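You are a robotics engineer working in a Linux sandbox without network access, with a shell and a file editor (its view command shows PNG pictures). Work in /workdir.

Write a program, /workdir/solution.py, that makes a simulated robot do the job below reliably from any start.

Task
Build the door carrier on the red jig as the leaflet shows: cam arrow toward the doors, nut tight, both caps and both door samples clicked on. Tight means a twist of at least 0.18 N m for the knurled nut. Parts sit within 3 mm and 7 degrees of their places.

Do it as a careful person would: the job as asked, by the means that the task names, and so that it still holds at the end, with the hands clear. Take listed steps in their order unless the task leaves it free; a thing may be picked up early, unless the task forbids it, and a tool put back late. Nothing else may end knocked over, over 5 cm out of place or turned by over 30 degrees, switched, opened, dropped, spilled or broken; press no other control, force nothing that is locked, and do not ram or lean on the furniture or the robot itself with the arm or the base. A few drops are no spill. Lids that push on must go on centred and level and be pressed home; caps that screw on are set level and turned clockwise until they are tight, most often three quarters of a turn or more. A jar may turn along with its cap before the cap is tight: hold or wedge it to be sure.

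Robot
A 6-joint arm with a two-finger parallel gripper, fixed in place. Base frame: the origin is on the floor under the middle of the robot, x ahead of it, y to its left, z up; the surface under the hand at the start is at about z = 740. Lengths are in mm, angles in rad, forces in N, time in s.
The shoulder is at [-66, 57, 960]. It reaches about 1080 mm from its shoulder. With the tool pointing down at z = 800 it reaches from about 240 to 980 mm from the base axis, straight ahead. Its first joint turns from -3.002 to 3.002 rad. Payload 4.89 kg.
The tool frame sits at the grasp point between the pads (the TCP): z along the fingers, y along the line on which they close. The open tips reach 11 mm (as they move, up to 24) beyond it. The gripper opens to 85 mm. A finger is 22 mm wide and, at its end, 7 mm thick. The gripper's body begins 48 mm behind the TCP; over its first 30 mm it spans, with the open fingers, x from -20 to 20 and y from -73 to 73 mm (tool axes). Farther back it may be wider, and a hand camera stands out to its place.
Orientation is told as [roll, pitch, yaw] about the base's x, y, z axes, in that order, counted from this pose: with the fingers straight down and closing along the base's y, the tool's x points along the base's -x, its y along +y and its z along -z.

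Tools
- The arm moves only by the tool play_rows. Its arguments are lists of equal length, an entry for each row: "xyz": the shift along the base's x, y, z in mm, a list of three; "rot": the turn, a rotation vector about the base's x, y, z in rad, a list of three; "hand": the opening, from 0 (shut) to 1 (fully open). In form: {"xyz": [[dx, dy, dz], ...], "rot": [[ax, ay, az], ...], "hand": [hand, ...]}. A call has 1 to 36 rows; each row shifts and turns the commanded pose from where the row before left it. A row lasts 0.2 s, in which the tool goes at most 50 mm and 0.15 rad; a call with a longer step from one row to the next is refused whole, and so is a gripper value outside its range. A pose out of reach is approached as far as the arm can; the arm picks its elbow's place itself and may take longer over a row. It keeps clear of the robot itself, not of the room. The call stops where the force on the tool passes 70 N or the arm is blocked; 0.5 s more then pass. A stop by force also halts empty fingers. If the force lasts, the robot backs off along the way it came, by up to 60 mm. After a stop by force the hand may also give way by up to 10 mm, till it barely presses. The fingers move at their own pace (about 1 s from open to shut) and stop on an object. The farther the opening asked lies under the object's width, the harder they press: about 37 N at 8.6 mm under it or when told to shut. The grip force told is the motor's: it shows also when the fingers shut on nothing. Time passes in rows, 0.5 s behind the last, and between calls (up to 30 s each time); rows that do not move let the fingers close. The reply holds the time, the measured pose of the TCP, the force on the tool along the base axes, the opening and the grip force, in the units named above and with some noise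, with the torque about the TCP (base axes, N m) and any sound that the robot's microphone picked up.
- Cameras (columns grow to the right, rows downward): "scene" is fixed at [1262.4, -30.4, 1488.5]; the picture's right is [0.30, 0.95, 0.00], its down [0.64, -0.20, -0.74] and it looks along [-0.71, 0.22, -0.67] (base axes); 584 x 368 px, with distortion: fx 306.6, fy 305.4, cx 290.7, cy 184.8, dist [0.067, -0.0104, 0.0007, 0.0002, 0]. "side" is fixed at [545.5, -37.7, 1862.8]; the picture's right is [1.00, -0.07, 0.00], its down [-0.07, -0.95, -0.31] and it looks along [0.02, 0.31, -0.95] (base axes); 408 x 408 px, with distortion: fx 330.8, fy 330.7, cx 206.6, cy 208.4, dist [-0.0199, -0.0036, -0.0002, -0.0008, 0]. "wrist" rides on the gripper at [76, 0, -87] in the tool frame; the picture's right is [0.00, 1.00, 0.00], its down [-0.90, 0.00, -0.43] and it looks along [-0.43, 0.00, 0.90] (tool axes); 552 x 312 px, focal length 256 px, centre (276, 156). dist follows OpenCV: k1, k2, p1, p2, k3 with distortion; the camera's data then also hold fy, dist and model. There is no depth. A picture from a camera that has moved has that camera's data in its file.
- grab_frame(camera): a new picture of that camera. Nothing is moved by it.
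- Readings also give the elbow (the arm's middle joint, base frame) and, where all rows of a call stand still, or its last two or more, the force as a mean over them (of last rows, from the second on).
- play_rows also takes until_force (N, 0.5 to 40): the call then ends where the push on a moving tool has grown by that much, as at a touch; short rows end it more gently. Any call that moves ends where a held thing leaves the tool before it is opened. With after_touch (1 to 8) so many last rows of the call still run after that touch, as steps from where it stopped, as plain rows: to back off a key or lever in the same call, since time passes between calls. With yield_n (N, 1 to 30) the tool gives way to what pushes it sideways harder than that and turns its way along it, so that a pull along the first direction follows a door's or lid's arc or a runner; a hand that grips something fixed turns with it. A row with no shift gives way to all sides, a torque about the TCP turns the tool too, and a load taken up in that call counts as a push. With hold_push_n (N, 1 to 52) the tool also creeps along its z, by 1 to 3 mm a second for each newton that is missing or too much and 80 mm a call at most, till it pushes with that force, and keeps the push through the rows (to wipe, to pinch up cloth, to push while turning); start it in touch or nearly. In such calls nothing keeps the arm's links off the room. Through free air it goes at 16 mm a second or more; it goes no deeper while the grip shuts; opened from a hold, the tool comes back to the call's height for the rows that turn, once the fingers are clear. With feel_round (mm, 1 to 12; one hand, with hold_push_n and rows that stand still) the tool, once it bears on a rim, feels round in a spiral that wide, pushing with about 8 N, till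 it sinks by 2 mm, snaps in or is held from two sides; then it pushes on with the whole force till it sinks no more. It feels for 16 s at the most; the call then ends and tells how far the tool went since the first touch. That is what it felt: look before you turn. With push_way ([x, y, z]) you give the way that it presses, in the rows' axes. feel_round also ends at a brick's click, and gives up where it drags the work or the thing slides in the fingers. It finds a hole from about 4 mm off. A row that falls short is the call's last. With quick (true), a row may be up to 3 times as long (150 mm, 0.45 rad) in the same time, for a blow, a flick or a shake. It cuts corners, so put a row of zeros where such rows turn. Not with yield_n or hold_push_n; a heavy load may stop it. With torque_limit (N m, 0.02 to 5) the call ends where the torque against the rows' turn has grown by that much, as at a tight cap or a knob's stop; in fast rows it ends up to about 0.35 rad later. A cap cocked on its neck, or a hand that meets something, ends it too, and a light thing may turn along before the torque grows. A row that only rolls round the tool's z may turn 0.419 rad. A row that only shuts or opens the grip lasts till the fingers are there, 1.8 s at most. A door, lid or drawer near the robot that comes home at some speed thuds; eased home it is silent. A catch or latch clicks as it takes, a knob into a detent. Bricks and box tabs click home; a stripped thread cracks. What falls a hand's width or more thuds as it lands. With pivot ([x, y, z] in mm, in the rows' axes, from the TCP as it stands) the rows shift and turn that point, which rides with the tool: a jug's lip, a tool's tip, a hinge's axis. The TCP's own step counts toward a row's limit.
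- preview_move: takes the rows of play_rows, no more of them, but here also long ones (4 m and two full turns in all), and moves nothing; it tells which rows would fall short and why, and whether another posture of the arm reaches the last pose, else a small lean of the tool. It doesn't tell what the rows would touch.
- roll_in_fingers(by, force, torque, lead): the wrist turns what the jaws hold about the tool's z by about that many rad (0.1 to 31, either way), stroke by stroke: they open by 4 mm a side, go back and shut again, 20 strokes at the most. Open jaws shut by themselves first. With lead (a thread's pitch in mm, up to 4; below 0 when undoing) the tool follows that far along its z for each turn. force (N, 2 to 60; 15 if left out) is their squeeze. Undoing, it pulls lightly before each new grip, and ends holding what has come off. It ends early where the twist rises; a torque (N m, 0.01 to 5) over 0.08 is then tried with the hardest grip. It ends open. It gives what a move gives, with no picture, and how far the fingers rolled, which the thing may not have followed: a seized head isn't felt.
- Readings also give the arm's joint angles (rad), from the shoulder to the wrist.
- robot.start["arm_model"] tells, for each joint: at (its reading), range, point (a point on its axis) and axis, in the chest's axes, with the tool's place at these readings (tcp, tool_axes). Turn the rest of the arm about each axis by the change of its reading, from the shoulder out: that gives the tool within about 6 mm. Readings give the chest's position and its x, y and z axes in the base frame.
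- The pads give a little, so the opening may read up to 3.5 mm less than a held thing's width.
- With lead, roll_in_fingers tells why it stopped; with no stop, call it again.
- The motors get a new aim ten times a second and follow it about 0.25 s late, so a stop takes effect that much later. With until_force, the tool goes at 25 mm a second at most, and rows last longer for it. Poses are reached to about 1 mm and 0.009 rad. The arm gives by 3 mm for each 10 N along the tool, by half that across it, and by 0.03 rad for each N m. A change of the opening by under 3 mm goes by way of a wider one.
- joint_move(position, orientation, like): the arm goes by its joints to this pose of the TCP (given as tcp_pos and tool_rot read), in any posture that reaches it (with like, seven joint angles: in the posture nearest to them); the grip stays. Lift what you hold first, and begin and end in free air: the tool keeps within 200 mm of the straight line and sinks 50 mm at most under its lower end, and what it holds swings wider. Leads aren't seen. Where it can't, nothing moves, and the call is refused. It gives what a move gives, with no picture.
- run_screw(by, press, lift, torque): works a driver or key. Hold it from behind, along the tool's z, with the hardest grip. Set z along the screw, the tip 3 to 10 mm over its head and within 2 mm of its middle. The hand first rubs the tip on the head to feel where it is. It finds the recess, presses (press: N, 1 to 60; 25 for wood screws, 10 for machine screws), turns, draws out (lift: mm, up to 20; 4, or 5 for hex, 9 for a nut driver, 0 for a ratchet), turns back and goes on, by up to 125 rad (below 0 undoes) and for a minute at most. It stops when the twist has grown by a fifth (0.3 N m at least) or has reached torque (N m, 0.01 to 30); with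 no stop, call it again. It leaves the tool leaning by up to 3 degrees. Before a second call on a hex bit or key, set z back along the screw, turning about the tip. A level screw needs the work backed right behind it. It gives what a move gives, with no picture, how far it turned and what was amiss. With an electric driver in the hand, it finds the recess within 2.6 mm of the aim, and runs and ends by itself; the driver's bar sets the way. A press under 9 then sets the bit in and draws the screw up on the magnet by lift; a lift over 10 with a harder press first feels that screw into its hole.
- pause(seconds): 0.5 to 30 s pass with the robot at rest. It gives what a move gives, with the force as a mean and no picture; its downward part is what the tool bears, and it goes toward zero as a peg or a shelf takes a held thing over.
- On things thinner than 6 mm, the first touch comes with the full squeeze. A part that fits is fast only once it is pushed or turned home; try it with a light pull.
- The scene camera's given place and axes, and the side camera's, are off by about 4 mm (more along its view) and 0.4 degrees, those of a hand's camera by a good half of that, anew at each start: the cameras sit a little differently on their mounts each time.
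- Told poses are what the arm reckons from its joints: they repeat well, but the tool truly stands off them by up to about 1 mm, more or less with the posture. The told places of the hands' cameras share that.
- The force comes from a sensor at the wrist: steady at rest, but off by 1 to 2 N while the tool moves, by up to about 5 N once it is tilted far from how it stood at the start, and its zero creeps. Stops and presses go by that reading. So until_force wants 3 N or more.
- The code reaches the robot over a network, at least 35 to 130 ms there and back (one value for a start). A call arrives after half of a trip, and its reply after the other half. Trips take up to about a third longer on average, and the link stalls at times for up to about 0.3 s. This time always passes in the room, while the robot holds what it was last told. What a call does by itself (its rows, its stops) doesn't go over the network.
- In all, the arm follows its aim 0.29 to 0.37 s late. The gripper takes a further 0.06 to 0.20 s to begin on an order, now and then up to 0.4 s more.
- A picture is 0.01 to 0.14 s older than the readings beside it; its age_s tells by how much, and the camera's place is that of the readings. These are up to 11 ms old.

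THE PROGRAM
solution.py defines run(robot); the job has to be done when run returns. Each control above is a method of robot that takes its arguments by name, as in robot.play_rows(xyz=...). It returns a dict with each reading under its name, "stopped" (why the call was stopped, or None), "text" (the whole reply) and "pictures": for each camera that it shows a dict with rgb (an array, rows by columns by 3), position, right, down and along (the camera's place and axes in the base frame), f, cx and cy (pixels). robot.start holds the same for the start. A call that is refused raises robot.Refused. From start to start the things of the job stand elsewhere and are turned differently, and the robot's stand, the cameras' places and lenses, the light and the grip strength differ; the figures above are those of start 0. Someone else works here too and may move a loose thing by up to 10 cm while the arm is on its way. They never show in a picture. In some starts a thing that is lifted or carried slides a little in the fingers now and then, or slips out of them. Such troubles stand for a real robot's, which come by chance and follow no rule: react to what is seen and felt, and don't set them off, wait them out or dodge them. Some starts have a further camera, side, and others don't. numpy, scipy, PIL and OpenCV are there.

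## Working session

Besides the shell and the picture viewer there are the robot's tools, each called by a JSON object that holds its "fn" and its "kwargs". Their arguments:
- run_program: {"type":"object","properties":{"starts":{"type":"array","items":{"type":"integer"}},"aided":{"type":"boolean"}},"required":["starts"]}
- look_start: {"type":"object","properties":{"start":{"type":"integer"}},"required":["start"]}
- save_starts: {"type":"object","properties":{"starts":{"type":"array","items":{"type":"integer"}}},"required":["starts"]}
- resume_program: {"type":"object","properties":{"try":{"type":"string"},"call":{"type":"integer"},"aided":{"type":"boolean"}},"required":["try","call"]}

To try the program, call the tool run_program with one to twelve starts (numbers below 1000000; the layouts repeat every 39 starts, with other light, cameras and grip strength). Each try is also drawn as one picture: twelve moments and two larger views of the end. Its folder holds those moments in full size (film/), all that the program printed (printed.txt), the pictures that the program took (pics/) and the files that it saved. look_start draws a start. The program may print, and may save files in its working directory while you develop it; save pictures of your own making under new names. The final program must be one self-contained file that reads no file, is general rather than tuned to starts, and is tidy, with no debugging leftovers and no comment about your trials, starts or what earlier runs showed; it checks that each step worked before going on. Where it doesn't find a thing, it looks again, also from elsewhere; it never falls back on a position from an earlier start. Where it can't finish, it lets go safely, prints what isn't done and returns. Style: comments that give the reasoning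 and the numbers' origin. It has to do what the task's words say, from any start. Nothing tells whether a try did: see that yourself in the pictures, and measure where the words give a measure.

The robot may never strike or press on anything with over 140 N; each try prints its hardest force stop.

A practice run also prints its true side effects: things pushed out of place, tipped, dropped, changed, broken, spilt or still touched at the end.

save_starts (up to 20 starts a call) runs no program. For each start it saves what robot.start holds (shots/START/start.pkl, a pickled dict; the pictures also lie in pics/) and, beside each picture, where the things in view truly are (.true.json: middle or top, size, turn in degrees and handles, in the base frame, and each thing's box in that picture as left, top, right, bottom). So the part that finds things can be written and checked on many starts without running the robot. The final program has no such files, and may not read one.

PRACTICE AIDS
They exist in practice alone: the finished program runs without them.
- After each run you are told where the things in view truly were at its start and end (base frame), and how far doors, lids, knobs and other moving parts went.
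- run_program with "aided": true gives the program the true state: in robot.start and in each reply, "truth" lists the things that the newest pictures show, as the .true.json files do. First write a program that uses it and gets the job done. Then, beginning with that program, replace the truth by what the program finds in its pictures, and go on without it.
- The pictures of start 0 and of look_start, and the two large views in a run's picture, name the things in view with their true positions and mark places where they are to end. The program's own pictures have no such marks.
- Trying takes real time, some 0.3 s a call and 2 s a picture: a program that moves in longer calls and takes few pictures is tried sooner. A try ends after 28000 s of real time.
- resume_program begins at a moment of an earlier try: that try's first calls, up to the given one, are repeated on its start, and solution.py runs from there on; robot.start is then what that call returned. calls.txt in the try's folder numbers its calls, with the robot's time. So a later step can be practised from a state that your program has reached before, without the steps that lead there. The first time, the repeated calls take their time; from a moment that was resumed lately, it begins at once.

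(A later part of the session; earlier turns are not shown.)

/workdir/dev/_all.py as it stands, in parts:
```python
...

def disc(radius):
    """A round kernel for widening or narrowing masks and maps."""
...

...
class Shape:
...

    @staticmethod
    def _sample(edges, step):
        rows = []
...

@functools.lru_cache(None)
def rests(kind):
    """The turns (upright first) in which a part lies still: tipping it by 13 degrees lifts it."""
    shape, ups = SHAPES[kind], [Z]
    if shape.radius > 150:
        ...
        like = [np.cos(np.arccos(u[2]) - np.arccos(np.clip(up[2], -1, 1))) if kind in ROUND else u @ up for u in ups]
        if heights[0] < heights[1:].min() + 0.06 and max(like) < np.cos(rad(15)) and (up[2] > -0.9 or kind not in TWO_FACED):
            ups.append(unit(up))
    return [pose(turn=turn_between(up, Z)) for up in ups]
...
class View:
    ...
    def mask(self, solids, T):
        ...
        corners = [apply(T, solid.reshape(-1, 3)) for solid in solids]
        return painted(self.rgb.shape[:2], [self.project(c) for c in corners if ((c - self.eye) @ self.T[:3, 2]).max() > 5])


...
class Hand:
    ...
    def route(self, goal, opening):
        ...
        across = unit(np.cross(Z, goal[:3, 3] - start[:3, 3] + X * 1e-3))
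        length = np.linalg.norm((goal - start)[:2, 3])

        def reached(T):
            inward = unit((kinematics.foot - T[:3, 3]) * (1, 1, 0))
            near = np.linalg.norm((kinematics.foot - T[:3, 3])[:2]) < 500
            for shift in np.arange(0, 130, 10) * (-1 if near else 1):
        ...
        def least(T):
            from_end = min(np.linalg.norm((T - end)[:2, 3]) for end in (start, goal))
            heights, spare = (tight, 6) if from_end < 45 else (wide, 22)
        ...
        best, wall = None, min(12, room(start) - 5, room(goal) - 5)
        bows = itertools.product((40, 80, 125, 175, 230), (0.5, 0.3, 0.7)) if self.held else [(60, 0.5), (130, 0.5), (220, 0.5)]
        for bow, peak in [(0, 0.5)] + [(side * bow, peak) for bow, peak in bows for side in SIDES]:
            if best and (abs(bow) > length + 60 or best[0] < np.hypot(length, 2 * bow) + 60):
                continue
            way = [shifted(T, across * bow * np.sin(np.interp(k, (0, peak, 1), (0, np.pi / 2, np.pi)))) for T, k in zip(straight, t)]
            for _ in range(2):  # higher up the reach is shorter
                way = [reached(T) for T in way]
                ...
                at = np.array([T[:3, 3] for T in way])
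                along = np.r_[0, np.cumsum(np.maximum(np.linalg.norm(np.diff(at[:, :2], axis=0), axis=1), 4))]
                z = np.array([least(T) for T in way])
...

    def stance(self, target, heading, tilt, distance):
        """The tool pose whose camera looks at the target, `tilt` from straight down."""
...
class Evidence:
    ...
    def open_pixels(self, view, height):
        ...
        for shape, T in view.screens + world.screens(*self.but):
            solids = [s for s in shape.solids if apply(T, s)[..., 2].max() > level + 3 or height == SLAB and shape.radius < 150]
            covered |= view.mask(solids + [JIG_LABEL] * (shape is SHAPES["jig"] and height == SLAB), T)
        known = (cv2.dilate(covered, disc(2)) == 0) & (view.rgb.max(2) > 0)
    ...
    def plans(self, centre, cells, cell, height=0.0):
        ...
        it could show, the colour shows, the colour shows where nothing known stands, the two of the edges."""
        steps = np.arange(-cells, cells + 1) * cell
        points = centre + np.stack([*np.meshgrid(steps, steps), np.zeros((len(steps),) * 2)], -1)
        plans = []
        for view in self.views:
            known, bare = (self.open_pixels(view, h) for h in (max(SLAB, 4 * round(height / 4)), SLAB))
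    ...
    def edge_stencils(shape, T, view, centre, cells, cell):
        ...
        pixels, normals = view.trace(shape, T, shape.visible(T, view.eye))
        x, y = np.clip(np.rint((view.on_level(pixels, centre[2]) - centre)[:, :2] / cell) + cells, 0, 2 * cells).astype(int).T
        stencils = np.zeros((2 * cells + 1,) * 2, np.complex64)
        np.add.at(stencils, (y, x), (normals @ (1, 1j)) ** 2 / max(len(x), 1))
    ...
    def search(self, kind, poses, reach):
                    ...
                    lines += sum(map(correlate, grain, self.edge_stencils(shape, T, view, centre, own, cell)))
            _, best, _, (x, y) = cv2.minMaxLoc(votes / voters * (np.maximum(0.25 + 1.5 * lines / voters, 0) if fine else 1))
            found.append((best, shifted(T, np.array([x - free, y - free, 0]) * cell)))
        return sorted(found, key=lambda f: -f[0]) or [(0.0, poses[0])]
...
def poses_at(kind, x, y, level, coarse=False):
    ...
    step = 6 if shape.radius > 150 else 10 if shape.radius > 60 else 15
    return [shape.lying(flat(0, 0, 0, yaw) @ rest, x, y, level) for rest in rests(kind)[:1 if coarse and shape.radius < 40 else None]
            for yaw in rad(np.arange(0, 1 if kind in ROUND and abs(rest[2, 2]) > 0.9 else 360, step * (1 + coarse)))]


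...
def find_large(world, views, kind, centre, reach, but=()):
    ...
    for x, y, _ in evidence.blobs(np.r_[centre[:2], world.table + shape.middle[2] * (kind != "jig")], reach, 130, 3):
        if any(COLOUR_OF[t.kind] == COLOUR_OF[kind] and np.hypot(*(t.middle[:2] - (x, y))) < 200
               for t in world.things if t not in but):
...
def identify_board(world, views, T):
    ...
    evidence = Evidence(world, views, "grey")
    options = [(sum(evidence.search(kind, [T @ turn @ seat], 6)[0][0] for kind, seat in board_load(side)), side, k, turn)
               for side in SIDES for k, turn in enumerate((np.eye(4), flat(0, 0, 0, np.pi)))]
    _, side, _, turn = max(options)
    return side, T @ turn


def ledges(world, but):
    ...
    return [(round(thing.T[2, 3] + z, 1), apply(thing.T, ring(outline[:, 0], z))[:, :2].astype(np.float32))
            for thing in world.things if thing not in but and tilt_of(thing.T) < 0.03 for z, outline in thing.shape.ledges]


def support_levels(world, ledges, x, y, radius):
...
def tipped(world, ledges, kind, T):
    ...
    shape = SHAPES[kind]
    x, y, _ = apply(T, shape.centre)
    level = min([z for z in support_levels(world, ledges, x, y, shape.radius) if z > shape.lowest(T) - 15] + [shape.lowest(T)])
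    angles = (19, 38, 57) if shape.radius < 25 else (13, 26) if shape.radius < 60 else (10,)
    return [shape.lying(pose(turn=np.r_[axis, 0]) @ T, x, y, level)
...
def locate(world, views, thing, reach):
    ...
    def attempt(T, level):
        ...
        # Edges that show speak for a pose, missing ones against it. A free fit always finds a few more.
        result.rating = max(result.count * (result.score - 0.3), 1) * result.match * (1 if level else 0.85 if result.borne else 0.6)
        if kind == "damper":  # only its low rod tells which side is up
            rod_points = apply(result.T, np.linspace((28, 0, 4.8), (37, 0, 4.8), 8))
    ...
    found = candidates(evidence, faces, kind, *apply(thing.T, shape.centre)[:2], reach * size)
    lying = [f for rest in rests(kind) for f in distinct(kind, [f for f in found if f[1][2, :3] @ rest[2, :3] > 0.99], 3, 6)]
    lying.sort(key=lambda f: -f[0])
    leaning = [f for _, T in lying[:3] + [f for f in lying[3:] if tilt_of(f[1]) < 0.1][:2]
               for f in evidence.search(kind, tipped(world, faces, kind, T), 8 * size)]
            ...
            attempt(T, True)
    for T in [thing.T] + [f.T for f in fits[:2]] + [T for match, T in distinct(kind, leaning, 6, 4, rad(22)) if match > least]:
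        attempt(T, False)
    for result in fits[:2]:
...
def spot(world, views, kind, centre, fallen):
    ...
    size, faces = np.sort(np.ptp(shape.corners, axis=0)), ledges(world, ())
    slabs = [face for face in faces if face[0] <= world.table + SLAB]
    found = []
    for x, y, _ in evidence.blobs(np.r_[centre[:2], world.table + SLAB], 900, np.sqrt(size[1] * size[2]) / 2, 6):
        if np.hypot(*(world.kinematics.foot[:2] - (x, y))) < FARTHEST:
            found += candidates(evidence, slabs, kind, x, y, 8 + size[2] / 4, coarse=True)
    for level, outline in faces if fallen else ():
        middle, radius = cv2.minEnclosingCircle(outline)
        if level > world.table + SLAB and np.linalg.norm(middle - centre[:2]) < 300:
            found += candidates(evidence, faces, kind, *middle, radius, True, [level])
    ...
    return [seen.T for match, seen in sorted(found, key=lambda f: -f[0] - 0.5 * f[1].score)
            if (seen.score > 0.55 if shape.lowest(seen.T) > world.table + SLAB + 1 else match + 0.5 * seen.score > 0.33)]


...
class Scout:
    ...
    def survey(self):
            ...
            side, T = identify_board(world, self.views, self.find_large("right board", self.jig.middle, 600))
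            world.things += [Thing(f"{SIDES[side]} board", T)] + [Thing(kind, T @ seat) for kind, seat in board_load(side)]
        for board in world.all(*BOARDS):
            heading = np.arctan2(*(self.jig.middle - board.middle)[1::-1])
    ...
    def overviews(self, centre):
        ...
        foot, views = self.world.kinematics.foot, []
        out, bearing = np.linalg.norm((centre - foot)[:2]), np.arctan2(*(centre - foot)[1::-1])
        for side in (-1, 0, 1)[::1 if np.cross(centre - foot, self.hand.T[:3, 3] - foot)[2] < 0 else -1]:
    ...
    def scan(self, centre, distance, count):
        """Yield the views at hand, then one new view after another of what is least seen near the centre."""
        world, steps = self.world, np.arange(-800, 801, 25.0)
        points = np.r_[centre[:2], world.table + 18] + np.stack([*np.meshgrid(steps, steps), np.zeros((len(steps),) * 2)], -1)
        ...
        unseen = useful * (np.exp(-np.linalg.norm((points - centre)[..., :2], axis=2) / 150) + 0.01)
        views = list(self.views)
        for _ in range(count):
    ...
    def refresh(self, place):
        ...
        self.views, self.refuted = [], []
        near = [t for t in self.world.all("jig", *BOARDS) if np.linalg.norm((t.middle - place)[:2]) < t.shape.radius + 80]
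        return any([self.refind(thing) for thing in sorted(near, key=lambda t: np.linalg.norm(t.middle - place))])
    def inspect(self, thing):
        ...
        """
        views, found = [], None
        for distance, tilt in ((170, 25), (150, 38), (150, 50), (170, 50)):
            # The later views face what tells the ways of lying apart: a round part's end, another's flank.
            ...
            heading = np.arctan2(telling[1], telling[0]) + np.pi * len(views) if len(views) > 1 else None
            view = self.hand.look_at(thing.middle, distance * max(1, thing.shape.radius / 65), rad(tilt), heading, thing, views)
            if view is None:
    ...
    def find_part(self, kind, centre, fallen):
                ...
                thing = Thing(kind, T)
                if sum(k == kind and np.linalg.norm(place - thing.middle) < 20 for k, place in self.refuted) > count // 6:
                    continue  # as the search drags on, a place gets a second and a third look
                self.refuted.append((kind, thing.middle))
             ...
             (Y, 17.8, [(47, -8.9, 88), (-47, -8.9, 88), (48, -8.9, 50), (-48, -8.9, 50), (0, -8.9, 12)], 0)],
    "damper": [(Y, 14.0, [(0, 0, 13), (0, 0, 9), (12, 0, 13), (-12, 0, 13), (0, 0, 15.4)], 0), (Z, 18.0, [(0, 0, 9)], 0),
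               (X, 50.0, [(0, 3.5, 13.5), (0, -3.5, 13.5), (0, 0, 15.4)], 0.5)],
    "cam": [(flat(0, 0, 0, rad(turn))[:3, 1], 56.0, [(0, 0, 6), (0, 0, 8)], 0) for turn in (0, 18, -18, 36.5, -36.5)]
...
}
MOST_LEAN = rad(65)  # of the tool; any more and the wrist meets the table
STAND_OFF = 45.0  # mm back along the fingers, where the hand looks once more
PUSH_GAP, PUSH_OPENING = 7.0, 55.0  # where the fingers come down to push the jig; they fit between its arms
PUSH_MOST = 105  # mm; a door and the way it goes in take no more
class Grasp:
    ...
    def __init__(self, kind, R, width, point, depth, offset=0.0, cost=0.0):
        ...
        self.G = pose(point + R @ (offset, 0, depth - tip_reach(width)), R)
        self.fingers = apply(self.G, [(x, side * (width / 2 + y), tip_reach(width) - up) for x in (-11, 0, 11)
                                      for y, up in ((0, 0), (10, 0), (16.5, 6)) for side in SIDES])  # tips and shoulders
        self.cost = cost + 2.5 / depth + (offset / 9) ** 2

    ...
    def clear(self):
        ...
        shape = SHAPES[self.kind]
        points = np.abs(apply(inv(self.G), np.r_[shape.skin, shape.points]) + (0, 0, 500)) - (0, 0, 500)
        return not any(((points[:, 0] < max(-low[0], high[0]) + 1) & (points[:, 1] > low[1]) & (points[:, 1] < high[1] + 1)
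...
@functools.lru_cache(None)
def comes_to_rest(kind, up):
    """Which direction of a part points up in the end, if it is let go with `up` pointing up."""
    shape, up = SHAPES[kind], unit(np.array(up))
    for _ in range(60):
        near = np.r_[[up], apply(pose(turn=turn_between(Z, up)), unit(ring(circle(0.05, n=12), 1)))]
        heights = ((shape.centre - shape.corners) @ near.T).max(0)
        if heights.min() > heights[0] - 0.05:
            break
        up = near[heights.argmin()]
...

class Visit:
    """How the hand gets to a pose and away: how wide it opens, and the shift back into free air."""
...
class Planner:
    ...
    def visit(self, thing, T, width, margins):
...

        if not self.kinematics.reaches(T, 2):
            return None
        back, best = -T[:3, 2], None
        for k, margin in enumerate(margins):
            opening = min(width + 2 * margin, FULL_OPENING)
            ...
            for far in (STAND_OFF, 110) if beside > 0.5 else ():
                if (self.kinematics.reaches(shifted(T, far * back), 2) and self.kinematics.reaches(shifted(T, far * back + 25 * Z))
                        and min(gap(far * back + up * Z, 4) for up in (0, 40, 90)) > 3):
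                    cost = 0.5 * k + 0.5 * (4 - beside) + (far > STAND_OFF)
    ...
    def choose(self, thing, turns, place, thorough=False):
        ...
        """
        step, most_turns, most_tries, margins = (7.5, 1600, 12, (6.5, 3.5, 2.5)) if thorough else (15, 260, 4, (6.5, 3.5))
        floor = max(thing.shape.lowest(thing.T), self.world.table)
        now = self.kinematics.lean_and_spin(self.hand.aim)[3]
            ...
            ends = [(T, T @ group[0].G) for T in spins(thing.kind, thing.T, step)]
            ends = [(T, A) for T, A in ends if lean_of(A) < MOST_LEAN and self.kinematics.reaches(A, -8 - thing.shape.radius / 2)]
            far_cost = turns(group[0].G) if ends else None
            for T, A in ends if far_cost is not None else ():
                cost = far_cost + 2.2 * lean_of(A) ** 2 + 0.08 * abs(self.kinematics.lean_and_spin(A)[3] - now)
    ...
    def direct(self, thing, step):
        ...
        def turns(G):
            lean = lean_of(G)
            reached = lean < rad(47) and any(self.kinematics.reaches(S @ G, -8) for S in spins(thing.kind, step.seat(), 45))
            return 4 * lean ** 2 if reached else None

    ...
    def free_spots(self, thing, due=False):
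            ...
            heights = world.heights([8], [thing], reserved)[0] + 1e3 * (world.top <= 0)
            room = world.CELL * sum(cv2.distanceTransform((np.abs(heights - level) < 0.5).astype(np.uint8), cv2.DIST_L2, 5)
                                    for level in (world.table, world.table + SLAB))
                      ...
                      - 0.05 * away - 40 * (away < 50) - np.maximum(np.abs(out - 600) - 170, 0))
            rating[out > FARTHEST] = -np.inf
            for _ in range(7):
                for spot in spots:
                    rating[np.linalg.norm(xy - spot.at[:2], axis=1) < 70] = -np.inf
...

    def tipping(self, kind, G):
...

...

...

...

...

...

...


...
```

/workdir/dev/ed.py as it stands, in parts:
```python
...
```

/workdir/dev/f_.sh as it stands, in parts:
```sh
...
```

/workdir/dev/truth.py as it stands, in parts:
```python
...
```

```bash
cd /workdir/dev; export OMP_NUM_THREADS=1 OPENBLAS_NUM_THREADS=1; cp -r ../src ../src_024pre; cat > e_.py <<'E'
from ed import *
sub('a_geometry','''def disc(radius):''','''def level_distance(a, b):
    return np.linalg.norm(np.asarray(a)[..., :2] - np.asarray(b)[..., :2], axis=-1)


def level_grid(centre, steps):
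    """A square of points round a centre, its rows along y."""
    return centre + np.stack([*np.meshgrid(steps, steps), np.zeros((len(steps),) * 2)], -1)


def disc(radius):''')
sub('b_shapes','''        if heights[0] < heights[1:].min() + 0.06 and max(like) < np.cos(rad(15)) and (up[2] > -0.9 or kind not in TWO_FACED):
''','''        new = max(like) < np.cos(rad(15)) and (up[2] > -0.9 or kind not in TWO_FACED)
        if new and heights[0] < heights[1:].min() + 0.06:
''')
sub('c_vision','''        return painted(self.rgb.shape[:2], [self.project(c) for c in corners if ((c - self.eye) @ self.T[:3, 2]).max() > 5])
''','''        ahead = [c for c in corners if ((c - self.eye) @ self.T[:3, 2]).max() > 5]
        return painted(self.rgb.shape[:2], map(self.project, ahead))
''')
sub('d_motion','''        bows = itertools.product((40, 80, 125, 175, 230), (0.5, 0.3, 0.7)) if self.held else [(60, 0.5), (130, 0.5), (220, 0.5)]
        for bow, peak in [(0, 0.5)] + [(side * bow, peak) for bow, peak in bows for side in SIDES]:
''','''        bows, peaks = ((40, 80, 125, 175, 230), (0.5, 0.3, 0.7)) if self.held else ((60, 130, 220), (0.5,))
        for bow, peak in [(0, 0.5)] + [(side * bow, peak) for bow in bows for peak in peaks for side in SIDES]:
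''')
sub('d_motion','''            way = [shifted(T, across * bow * np.sin(np.interp(k, (0, peak, 1), (0, np.pi / 2, np.pi)))) for T, k in zip(straight, t)]
''','''            aside = bow * np.sin(np.interp(t, (0, peak, 1), (0, np.pi / 2, np.pi)))
            way = [shifted(T, across * by) for T, by in zip(straight, aside)]
''')
sub('e_find','''            solids = [s for s in shape.solids if apply(T, s)[..., 2].max() > level + 3 or height == SLAB and shape.radius < 150]
''','''            whole = height == SLAB and shape.radius < 150  # a known part must not be taken for a new one
            solids = [s for s in shape.solids if whole or apply(T, s)[..., 2].max() > level + 3]
''')
sub('e_find','''        steps = np.arange(-cells, cells + 1) * cell
        points = centre + np.stack([*np.meshgrid(steps, steps), np.zeros((len(steps),) * 2)], -1)
        plans = []
''','''        points, plans = level_grid(centre, np.arange(-cells, cells + 1) * cell), []
''')
sub('e_find','''        x, y = np.clip(np.rint((view.on_level(pixels, centre[2]) - centre)[:, :2] / cell) + cells, 0, 2 * cells).astype(int).T
''','''        offsets = (view.on_level(pixels, centre[2]) - centre)[:, :2]
        x, y = np.clip(np.rint(offsets / cell) + cells, 0, 2 * cells).astype(int).T
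''')
sub('e_find','''            _, best, _, (x, y) = cv2.minMaxLoc(votes / voters * (np.maximum(0.25 + 1.5 * lines / voters, 0) if fine else 1))
''','''            weight = np.maximum(0.25 + 1.5 * lines / voters, 0) if fine else 1
            _, best, _, (x, y) = cv2.minMaxLoc(votes / voters * weight)
''')
sub('e_find','''    return [shape.lying(flat(0, 0, 0, yaw) @ rest, x, y, level) for rest in rests(kind)[:1 if coarse and shape.radius < 40 else None]
''','''    return [shape.lying(flat(0, 0, 0, yaw) @ rest, x, y, level)
            for rest in rests(kind)[:1 if coarse and shape.radius < 40 else None]
''')
sub('e_find','''    options = [(sum(evidence.search(kind, [T @ turn @ seat], 6)[0][0] for kind, seat in board_load(side)), side, k, turn)
               for side in SIDES for k, turn in enumerate((np.eye(4), flat(0, 0, 0, np.pi)))]
    _, side, _, turn = max(options)
    return side, T @ turn
''','''
    def match(option):
        side, turned = option
        return sum(evidence.search(kind, [turned @ seat], 6)[0][0] for kind, seat in board_load(side))
    return max(itertools.product(SIDES, (T, T @ flat(0, 0, 0, np.pi))), key=match)
''')
sub('e_find','''            for thing in world.things if thing not in but and tilt_of(thing.T) < 0.03 for z, outline in thing.shape.ledges]
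''','''            for thing in world.things if thing not in but and tilt_of(thing.T) < 0.03
            for z, outline in thing.shape.ledges]
''')
sub('e_find','''    x, y, _ = apply(T, shape.centre)
    level = min([z for z in support_levels(world, ledges, x, y, shape.radius) if z > shape.lowest(T) - 15] + [shape.lowest(T)])
''','''    (x, y, _), lowest = apply(T, shape.centre), shape.lowest(T)
    level = min([z for z in support_levels(world, ledges, x, y, shape.radius) if z > lowest - 15] + [lowest])
''')
sub('e_find','''        result.rating = max(result.count * (result.score - 0.3), 1) * result.match * (1 if level else 0.85 if result.borne else 0.6)
''','''        trust = 1 if level else 0.85 if result.borne else 0.6
        result.rating = max(result.count * (result.score - 0.3), 1) * result.match * trust
''')
sub('e_find','''    lying = [f for rest in rests(kind) for f in distinct(kind, [f for f in found if f[1][2, :3] @ rest[2, :3] > 0.99], 3, 6)]
''','''    lying = [f for rest in rests(kind)
             for f in distinct(kind, [f for f in found if f[1][2, :3] @ rest[2, :3] > 0.99], 3, 6)]
''')
sub('e_find','''    for T in [thing.T] + [f.T for f in fits[:2]] + [T for match, T in distinct(kind, leaning, 6, 4, rad(22)) if match > least]:
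''','''    leaning = [T for match, T in distinct(kind, leaning, 6, 4, rad(22)) if match > least]
    for T in [thing.T] + [f.T for f in fits[:2]] + leaning:
''')
sub('e_find','''            if (seen.score > 0.55 if shape.lowest(seen.T) > world.table + SLAB + 1 else match + 0.5 * seen.score > 0.33)]
''','''            if (match + 0.5 * seen.score > 0.33 if shape.lowest(seen.T) < world.table + SLAB + 1 else seen.score > 0.55)]
'''.replace("< world.table + SLAB + 1","< slab + 1"))
sub('e_find','''    slabs = [face for face in faces if face[0] <= world.table + SLAB]
    found = []
    for x, y, _ in evidence.blobs(np.r_[centre[:2], world.table + SLAB], 900, np.sqrt(size[1] * size[2]) / 2, 6):
        if np.hypot(*(world.kinematics.foot[:2] - (x, y))) < FARTHEST:
            found += candidates(evidence, slabs, kind, x, y, 8 + size[2] / 4, coarse=True)
''','''    slab, found = world.table + SLAB, []
    for x, y, _ in evidence.blobs(np.r_[centre[:2], slab], 900, np.sqrt(size[1] * size[2]) / 2, 6):
        if level_distance(world.kinematics.foot, (x, y)) < FARTHEST:
            found += candidates(evidence, [f for f in faces if f[0] <= slab], kind, x, y, 8 + size[2] / 4, coarse=True)
''')
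sub('e_find','if level > world.table + SLAB and np.linalg.norm(middle - centre[:2]) < 300:','if level > slab and level_distance(middle, centre) < 300:')
sub('e_find','np.hypot(*(t.middle[:2] - (x, y))) < 200','level_distance(t.middle, (x, y)) < 200')
sub('f_scout','''            world.things += [Thing(f"{SIDES[side]} board", T)] + [Thing(kind, T @ seat) for kind, seat in board_load(side)]
''','''            world.things.append(Thing(f"{SIDES[side]} board", T))
            world.things += [Thing(kind, T @ seat) for kind, seat in board_load(side)]
''')
cut('f_scout','''        world, steps = self.world, np.arange(-800''','''        views = list(self.views)''','''        world = self.world
        points = level_grid(np.r_[centre[:2], world.table + 18], np.arange(-800, 801, 25.0))
        useful = (world.top[world.cells(points)] > 0) & (level_distance(points, world.kinematics.foot) < FARTHEST)
        unseen = useful * (np.exp(-level_distance(points, centre) / 150) + 0.01)
''')
sub('f_scout','np.linalg.norm((t.middle - place)[:2]) < t.shape.radius + 80','level_distance(t.middle, place) < t.shape.radius + 80')
sub('f_scout','np.linalg.norm((centre - foot)[:2])','level_distance(centre, foot)')
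sub('f_scout','''        views, found = [], None
        for distance, tilt''','''        views, found, size = [], None, max(1, thing.shape.radius / 65)
        for distance, tilt''')
sub('f_scout','distance * max(1, thing.shape.radius / 65), rad(tilt)','distance * size, rad(tilt)')
sub('f_scout','''                if sum(k == kind and np.linalg.norm(place - thing.middle) < 20 for k, place in self.refuted) > count // 6:
''','''                looks = sum(k == kind and np.linalg.norm(place - thing.middle) < 20 for k, place in self.refuted)
                if looks > count // 6:
''')
sub('d_motion','length = np.linalg.norm((goal - start)[:2, 3])','length = level_distance(goal[:3, 3], start[:3, 3])')
sub('d_motion','near = np.linalg.norm((kinematics.foot - T[:3, 3])[:2]) < 500','near = level_distance(kinematics.foot, T[:3, 3]) < 500')
sub('d_motion','min(np.linalg.norm((T - end)[:2, 3]) for end in (start, goal))','min(level_distance(T[:3, 3], end[:3, 3]) for end in (start, goal))')
sub('d_motion','np.maximum(np.linalg.norm(np.diff(at[:, :2], axis=0), axis=1), 4)','np.maximum(level_distance(at[1:], at[:-1]), 4)')
sub('d_motion','''    def stance(self, target''','''    @staticmethod
    def stance(target''')
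sub('g_grasp','''(0, 0, 15.4)], 0), (Z, 18.0, [(0, 0, 9)], 0),
               (X, 50.0''','''(0, 0, 15.4)], 0),
               (Z, 18.0, [(0, 0, 9)], 0), (X, 50.0''')
cut('g_grasp','''        self.fingers = apply(self.G''','''        self.cost = cost + 2.5''','''        outline = ((0, 0), (10, 0), (16.5, 6))  # of a finger's tip and shoulder: outward from the pad, back from the end
        self.fingers = apply(self.G, [(x, side * (width / 2 + y), tip_reach(width) - up)
                                      for x in (-11, 0, 11) for y, up in outline for side in SIDES])
''')
cut('g_grasp','''        points = np.abs(apply(inv(self.G)''','''

@functools.lru_cache(None)
def grasps''','''        x, y, z = apply(inv(self.G), np.r_[shape.skin, shape.points]).T
        x, y = np.abs(x), np.abs(y)  # the hand may come either way round
        return not any(((x < max(-low[0], high[0]) + 1) & (y > low[1]) & (y < high[1] + 1) & (z < high[2] + 1)).any()
                       for low, high in hand_boxes(self.width + 12, self.width + 1.6))
''')
sub('g_grasp','''                if (self.kinematics.reaches(shifted(T, far * back), 2) and self.kinematics.reaches(shifted(T, far * back + 25 * Z))
''','''                if (reaches(shifted(T, far * back), 2) and reaches(shifted(T, far * back + 25 * Z))
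''')
sub('g_grasp','''        if not self.kinematics.reaches(T, 2):
            return None
        back, best = -T[:3, 2], None
''','''        back, best, reaches = -T[:3, 2], None, self.kinematics.reaches
        if not reaches(T, 2):
            return None
''')
sub('g_grasp','''        step, most_turns, most_tries, margins = (7.5, 1600, 12, (6.5, 3.5, 2.5)) if thorough else (15, 260, 4, (6.5, 3.5))
''','''        step, most_turns, most_tries = (7.5, 1600, 12) if thorough else (15, 260, 4)
        margins = (6.5, 3.5, 2.5)[:2 + thorough]
''')
sub('g_grasp','''            ends = [(T, A) for T, A in ends if lean_of(A) < MOST_LEAN and self.kinematics.reaches(A, -8 - thing.shape.radius / 2)]
''','''            ends = [(T, A) for T, A in ends
                    if lean_of(A) < MOST_LEAN and self.kinematics.reaches(A, -8 - thing.shape.radius / 2)]
''')
sub('g_grasp','''            lean = lean_of(G)
            reached = lean < rad(47) and any(self.kinematics.reaches(S @ G, -8) for S in spins(thing.kind, step.seat(), 45))
''','''            lean, seats = lean_of(G), spins(thing.kind, step.seat(), 45)
            reached = lean < SEAT_LEAN and any(self.kinematics.reaches(S @ G, -8) for S in seats)
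''')
sub('g_grasp','''MOST_LEAN = rad(65)  # of the tool; any more and the wrist meets the table
''','''MOST_LEAN = rad(65)  # of the tool; any more and the wrist meets the table
SEAT_LEAN = rad(47)  # and this at a seat, where other parts stand round about
''')
cut('g_grasp','''            room = world.CELL * sum(cv2''','''            rating[out > FARTHEST]''','''            faces = [(np.abs(heights - level) < 0.5).astype(np.uint8) for level in (world.table, world.table + SLAB)]
            room = world.CELL * sum(cv2.distanceTransform(face, cv2.DIST_L2, 5) for face in faces)
            xy = world.CORNER + world.CELL * np.argwhere(room > min(thing.shape.radius + 8, 45))
            out, away = level_distance(xy, self.kinematics.foot), level_distance(xy, thing.middle)
            cells, plenty = world.cells(xy), thing.shape.radius + 85
            rating = (np.minimum(room[cells], plenty) + 0.6 * np.minimum(world.top[cells], plenty)
                      + 0.3 * np.minimum(world.room[cells], 170) - 0.05 * away - 40 * (away < 50)
                      - np.maximum(np.abs(out - 600) - 170, 0))
''')
sub('g_grasp','np.linalg.norm(xy - spot.at[:2], axis=1) < 70','level_distance(xy, spot.at) < 70')
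sub('g_grasp','''@functools.lru_cache(None)
def comes_to_rest(kind, up):
    """Which direction of a part points up in the end, if it is let go with `up` pointing up."""
    shape, up''','''def comes_to_rest(kind, up):
    """Which direction of a part points up in the end, if it is let go with `up` pointing up."""
    return rolled_down(kind, tuple(np.round(up, 3)))


@functools.lru_cache(None)
def rolled_down(kind, up):
    shape, up''')
cut('g_grasp','''    def tipping(self''','''    def lies_handy''','''    def has_room(self, shape, T, spot):
        """Whether a part at T is clear of what stands round the spot, and borne where it is low."""
        points = apply(T, shape.skin[::3])
        under = spot.heights[self.world.cells(points)]
        return (under < points[:, 2] + 0.5).all() and (under[points[:, 2] < spot.at[2] + 6] > spot.at[2] - 0.5).all()

''')
sub('g_grasp','''class Visit:''','''def is_rest(kind, up):
    if kind in ROUND:
        return any(abs(np.arcsin(rest[2, 2]) - np.arcsin(abs(up[2]) if kind in TWO_FACED else up[2])) < 0.14
                   for rest in rests(kind))
    return any(rest[2, :3] @ up > 0.98 for rest in rests(kind))


def tipping(kind, G):
    """(cost, the tool's turn) at which to let go of a part, so that it comes to lie as upright as can be.

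    The tool leans best about its line of closing. Leaning across it, one finger ends under the part.
    """
    shape, options = SHAPES[kind], []
    for axis, lean in itertools.product((Y, X), rad(np.arange(-52.5, 53, 7.5))):
        tool = pose(turn=axis * lean) @ pose(turn=DOWN)
        up = (G @ inv(tool))[:3, 2]
        end = comes_to_rest(kind, up)
        fall = turn_between(end, up)
        farther = apply(pose(turn=unit(fall) * rad(10)), up)  # it must still get there from 10 degrees farther off
        if is_rest(kind, end) and (np.linalg.norm(fall) < rad(8) or comes_to_rest(kind, farther) @ end > 0.95):
            left = np.arccos(np.clip(abs(end[2]) if kind in TWO_FACED else end[2], -1, 1))
            sinks = np.subtract(*((shape.centre - shape.corners) @ np.c_[up, end]).max(0))  # mm, of its centre
            cost = 6 * max(left - 0.2, 0) + 2.5 * max(1, sinks / 6) * fall @ fall + (2 + 2 * axis[0]) * lean ** 2
            options.append((cost, tool))
    return min(options, key=lambda o: o[0], default=(None, pose(turn=DOWN)))


class Visit:''')
sub('g_grasp','comes_to_rest(thing.kind, tuple(held[2, :3].round(3)))','comes_to_rest(thing.kind, held[2, :3])')
sub('g_grasp','''                lacking = spot.at[2] + 1 - apply(T @ G, ring(rect(-11, 11, -half, half), tip_reach(width)))[:, 2].min()
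''','''                lacking = spot.at[2] + 1 - apply(T @ G, tips)[:, 2].min()
''')
sub('g_grasp','''        held = tool @ inv(G)
''','''        held, tips = tool @ inv(G), ring(rect(-11, 11, -half, half), tip_reach(width))
''')
sub('g_grasp','''                if lacking < 4 and (not best or cost < best.cost) and all(self.has_room(shape, at, spot) for at in (T, end)):
''','''                if (lacking < 4 and (not best or cost < best.cost)
                        and self.has_room(shape, T, spot) and self.has_room(shape, end, spot)):
''')
cut('g_grasp','''        tipping = functools.lru_cache''','''    def way_out''','''        best_tipping = functools.lru_cache(None)(lambda R: tipping(thing.kind, pose(turn=np.reshape(R, (3, 3)))))

        def place(grasp):
            return self.table_visit(thing, grasp.G, grasp.width, best_tipping(tuple(grasp.G[:3, :3].flat))[1], spots)
        return self.choose(thing, lambda G: best_tipping(tuple(G[:3, :3].flat))[0], place)

''')
sub('g_grasp','''            if (self.kinematics.reaches(shifted(hand.T, shift), -2) and all(free(shift + up * Z) for up in range(15, 130, 8))
                    and (not shift.any() or all(free(4 * Z + k * shift) for k in (0.3, 0.6, 1)))):
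''','''            way = [4 * Z + k * shift for k in (0.3, 0.6, 1) if shift.any()] + [shift + up * Z for up in range(15, 130, 8)]
            if self.kinematics.reaches(shifted(hand.T, shift), -2) and all(map(free, way)):
'''.replace("way = [4 * Z + k * shift for k in (0.3, 0.6, 1) if shift.any()] + [shift + up * Z for up in range(15, 130, 8)]","way = [4 * Z + k * shift for k in (0.3, 0.6, 1) if shift.any()]\n            way += [shift + up * Z for up in range(15, 130, 8)]"))
sub('g_grasp','''        for shift in [0 * Z, back] + [way for distance in (15, 30, 50, 75) for way in ring(circle(distance, n=12), 0)]:
''','''        for shift in [0 * Z, back, *np.concatenate([ring(circle(distance, n=12), 0) for distance in (15, 30, 50, 75)])]:
''')
sub('g_grasp','''        near = [t for t in self.world.loose() if t is not thing and gap_between(thing.shape, thing.T, t) < 2.5 * t.shape.radius + 30]
''','''        near = [t for t in self.world.loose()
                if t is not thing and gap_between(thing.shape, thing.T, t) < 2.5 * t.shape.radius + 30]
''')
cut('g_grasp','''        cost = 0.0
        for step in steps:''','''    def push(self''','''        cost, large = 0.0, self.world.all("leaflet", *BOARDS)
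        for step in steps:
            if np.linalg.norm(step.on_jig[:2, 3]) > 100:
                shape, S = SHAPES[step.kind], T @ step.on_jig
                start = S @ pose(-step.along * (step.entry + 6))
                cost += max(0, *[7 - gap_between(shape, at, t) for at in (S, start) for t in large])
                turns = sorted((group[0].G for group in grasps(step.kind, 15)), key=lean_of)
                shifts = 0 * Z, (start - S)[:3, 3] + 30 * Z
                lean = next((lean_of(G) for G in turns if lean_of(G) < SEAT_LEAN for spun in spins(step.kind, S, 45)
                             if all(self.kinematics.reaches(shifted(spun @ G, by), 4) for by in shifts)), np.pi)
                cost += 12 * max(lean - rad(16), 0)
        return cost

''')
sub('h_steps','''    return [*arms.values(), *dampers.values(), cam, nut, *bushes.values(), *holders.values(), *caps.values(), *doors.values()]''','''    return [*arms.values(), *dampers.values(), cam, nut,
            *bushes.values(), *holders.values(), *caps.values(), *doors.values()]''')
sub('i_job','planner.tipping(thing.kind, G)[1],\n                                             planner.free_spots(thing, True))','tipping(thing.kind, G)[1],\n                                             planner.free_spots(thing, True))')
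sub('i_job','''            if (view.shift(thing.shape, still.T, slid.T) > 3 and slid.score > 1.12 * best.score
                    and (centre[2] < -0.5 and np.hypot(*gripped[:2]) < 2 - centre[2] / 2 or slid.score > 1.8 * still.score)):
''','''            sank = centre[2] < -0.5 and np.hypot(*gripped[:2]) < 2 - centre[2] / 2
            if (view.shift(thing.shape, still.T, slid.T) > 3 and slid.score > 1.12 * best.score
                    and (sank or slid.score > 1.8 * still.score)):
''')
sub('i_job','''                hand.play([hand.aim] * 2, hold_push_n=8 if step.kind == "door" else 10, feel_round=reach, push_way=way.tolist())
''','''                hand.play([hand.aim] * 2, hold_push_n=8 if step.kind == "door" else 10,
                          feel_round=reach, push_way=way.tolist())
''')
sub('i_job','''            plan = alike(thing.kind, thing.T, shifted(step.seat(), -short * step.way()), 3, rad(7)) and self.planner.direct(thing, step)
''','''            on_its_way = alike(thing.kind, thing.T, shifted(step.seat(), -short * step.way()), 3, rad(7))
            plan = on_its_way and self.planner.direct(thing, step)
''')
E
PYTHONPATH=.:$PYTHONPATH python3 e_.py; cd ..; awk 'length>120{print FILENAME": "FNR": "$0}' src/*.py | cut -c5- | sed 's/  */ /g'; grep -n "def has_room" src/*.py; sed -i 's/comes_to_rest(t.kind,tuple(t.T\[2,:3\].round(3)))/comes_to_rest(t.kind,t.T[2,:3])/; s/.B. if r is back/"B" if (r==back).all()/' dev/dry.py; cd dev;  (timeout 500 python3 dry.py 16 18 19 10 > /tmp/a.txt & timeout 500 python3 dry.py 34 37 3 27 > /tmp/b.txt; wait); cat /tmp/a.txt /tmp/b.txt | sed 's/np.float64//; s/ l[0-9]* left 0.0//' | cut -c1-210
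```

```text
g_grasp.py: 45: outline = ((0, 0), (10, 0), (16.5, 6)) # of a finger's tip and shoulder: outward from the pad, back from the end
src/g_grasp.py:276:    def has_room(self, shape, T, spot):
16 door 0.3 l0/0; >table t0; door 0.5 l0/0; >table t0; cam 6.9 l38/38; PUSH 75; door 0.7 l15/8; >table t1 {'reach line_up': (-6.279708585414028)} | 671s cpu51
18 door 0.3 l0/0; >table t0; damper 3.8 l15/15; door 0.8 l15/8; >table t1; nut 2.9 l30/30; bush 4.3 l30/30  | 622s cpu35
19 damper 3.9 l15/15; cap 4.2 l3/45; door 0.5 l0/0; >table t0; cap 1.6 l23/15; PUSH 30  | 633s cpu35
10 cap 12.4 l30/45; >table t91; cap 2.6 l31/30; >table t1; PUSH 15  | 634s cpu51
34 cam 3.2 l34/30; >table t1; PUSH 105; bush 4.4 l26/45; >table t1; door 2.5 l30/30  | 643s cpu48
37 damper 3.2 l15/8; >table t1; damper 3.9 l30/30; bush 3.4 l31/30; >table t1; cap 10.8 l31/15; out [-20, 13, 38]B; >table t91; cap 2.6 l31/30; >table t1  | 672s cpu41
3 damper 12.3 l30/52; >table t89; damper 6.0 l44/45; nut 1.5 l34/0; cap 12.4 l30/45; >table t91; cap 2.6 l31/30; >table t1  | 646s cpu32
27 damper 9.4 l0/0; >table t90; damper 3.2 l30/38; >table t0; bush 3.8 l11/30; cap 3.9 l6/52; >table t0  | 664s cpu68
```

```bash
cd /workdir/dev && cat mk.sh && bash mk.sh final && wc -l ../solution.py && ls ../runs | tail -5 && python -c "import ast;ast.parse(open('/workdir/solution.py').read())"
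```

```text
#!/bin/bash
# mk.sh [final | RESUME path | -] [inject module]
cd /workdir; cat src/*.py > solution.py
if [ "$1" != final ]; then
  echo "
import sys; sys.path.insert(0,'/workdir/dev'); import hooks
RESUME=$([ -n "$1" -a "$1" != - ] && echo "'$1'" || echo None)
hooks.install(globals(), $([ -n "$2" ] && echo "__import__('$2').inject" || echo None))" >> solution.py
fi
2581 ../solution.py
023_start111
023_start113
023_start114
023_start117
023_start118
```

```bash
cd /workdir && wc -l src/*.py && cat src/0_head.py
```

```text
    14 src/0_head.py
   254 src/a_geometry.py
   194 src/b_shapes.py
   294 src/c_vision.py
   442 src/d_motion.py
   312 src/e_find.py
   199 src/f_scout.py
   409 src/g_grasp.py
    46 src/h_steps.py
   417 src/i_job.py
  2581 total
"""Builds the door carrier on the red jig, in the leaflet's order.

The hand camera finds the things: colour tells where to look, and a model of each thing is then
fitted to the edges in the pictures. The jig, seen from four sides, also corrects the camera's mount.
For each of the 14 parts the robot
  1. chooses a grip that suits both the way the part lies and its seat (a part that lies badly
     is first stood up on a free spot, and a neighbour that hinders is moved aside),
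  2. carries it low and round the other things to its seat, and measures the two in one picture,
  3. slides it home by feel (caps and doors until they click, the nut until its twist is reached),
  4. looks from two sides whether it is seated.
After any trouble it lifts the hand, finds what has moved or fallen, and starts that step anew.

Lengths are in mm, angles in rad and forces in N, in the robot's base frame unless said otherwise.
"""
```

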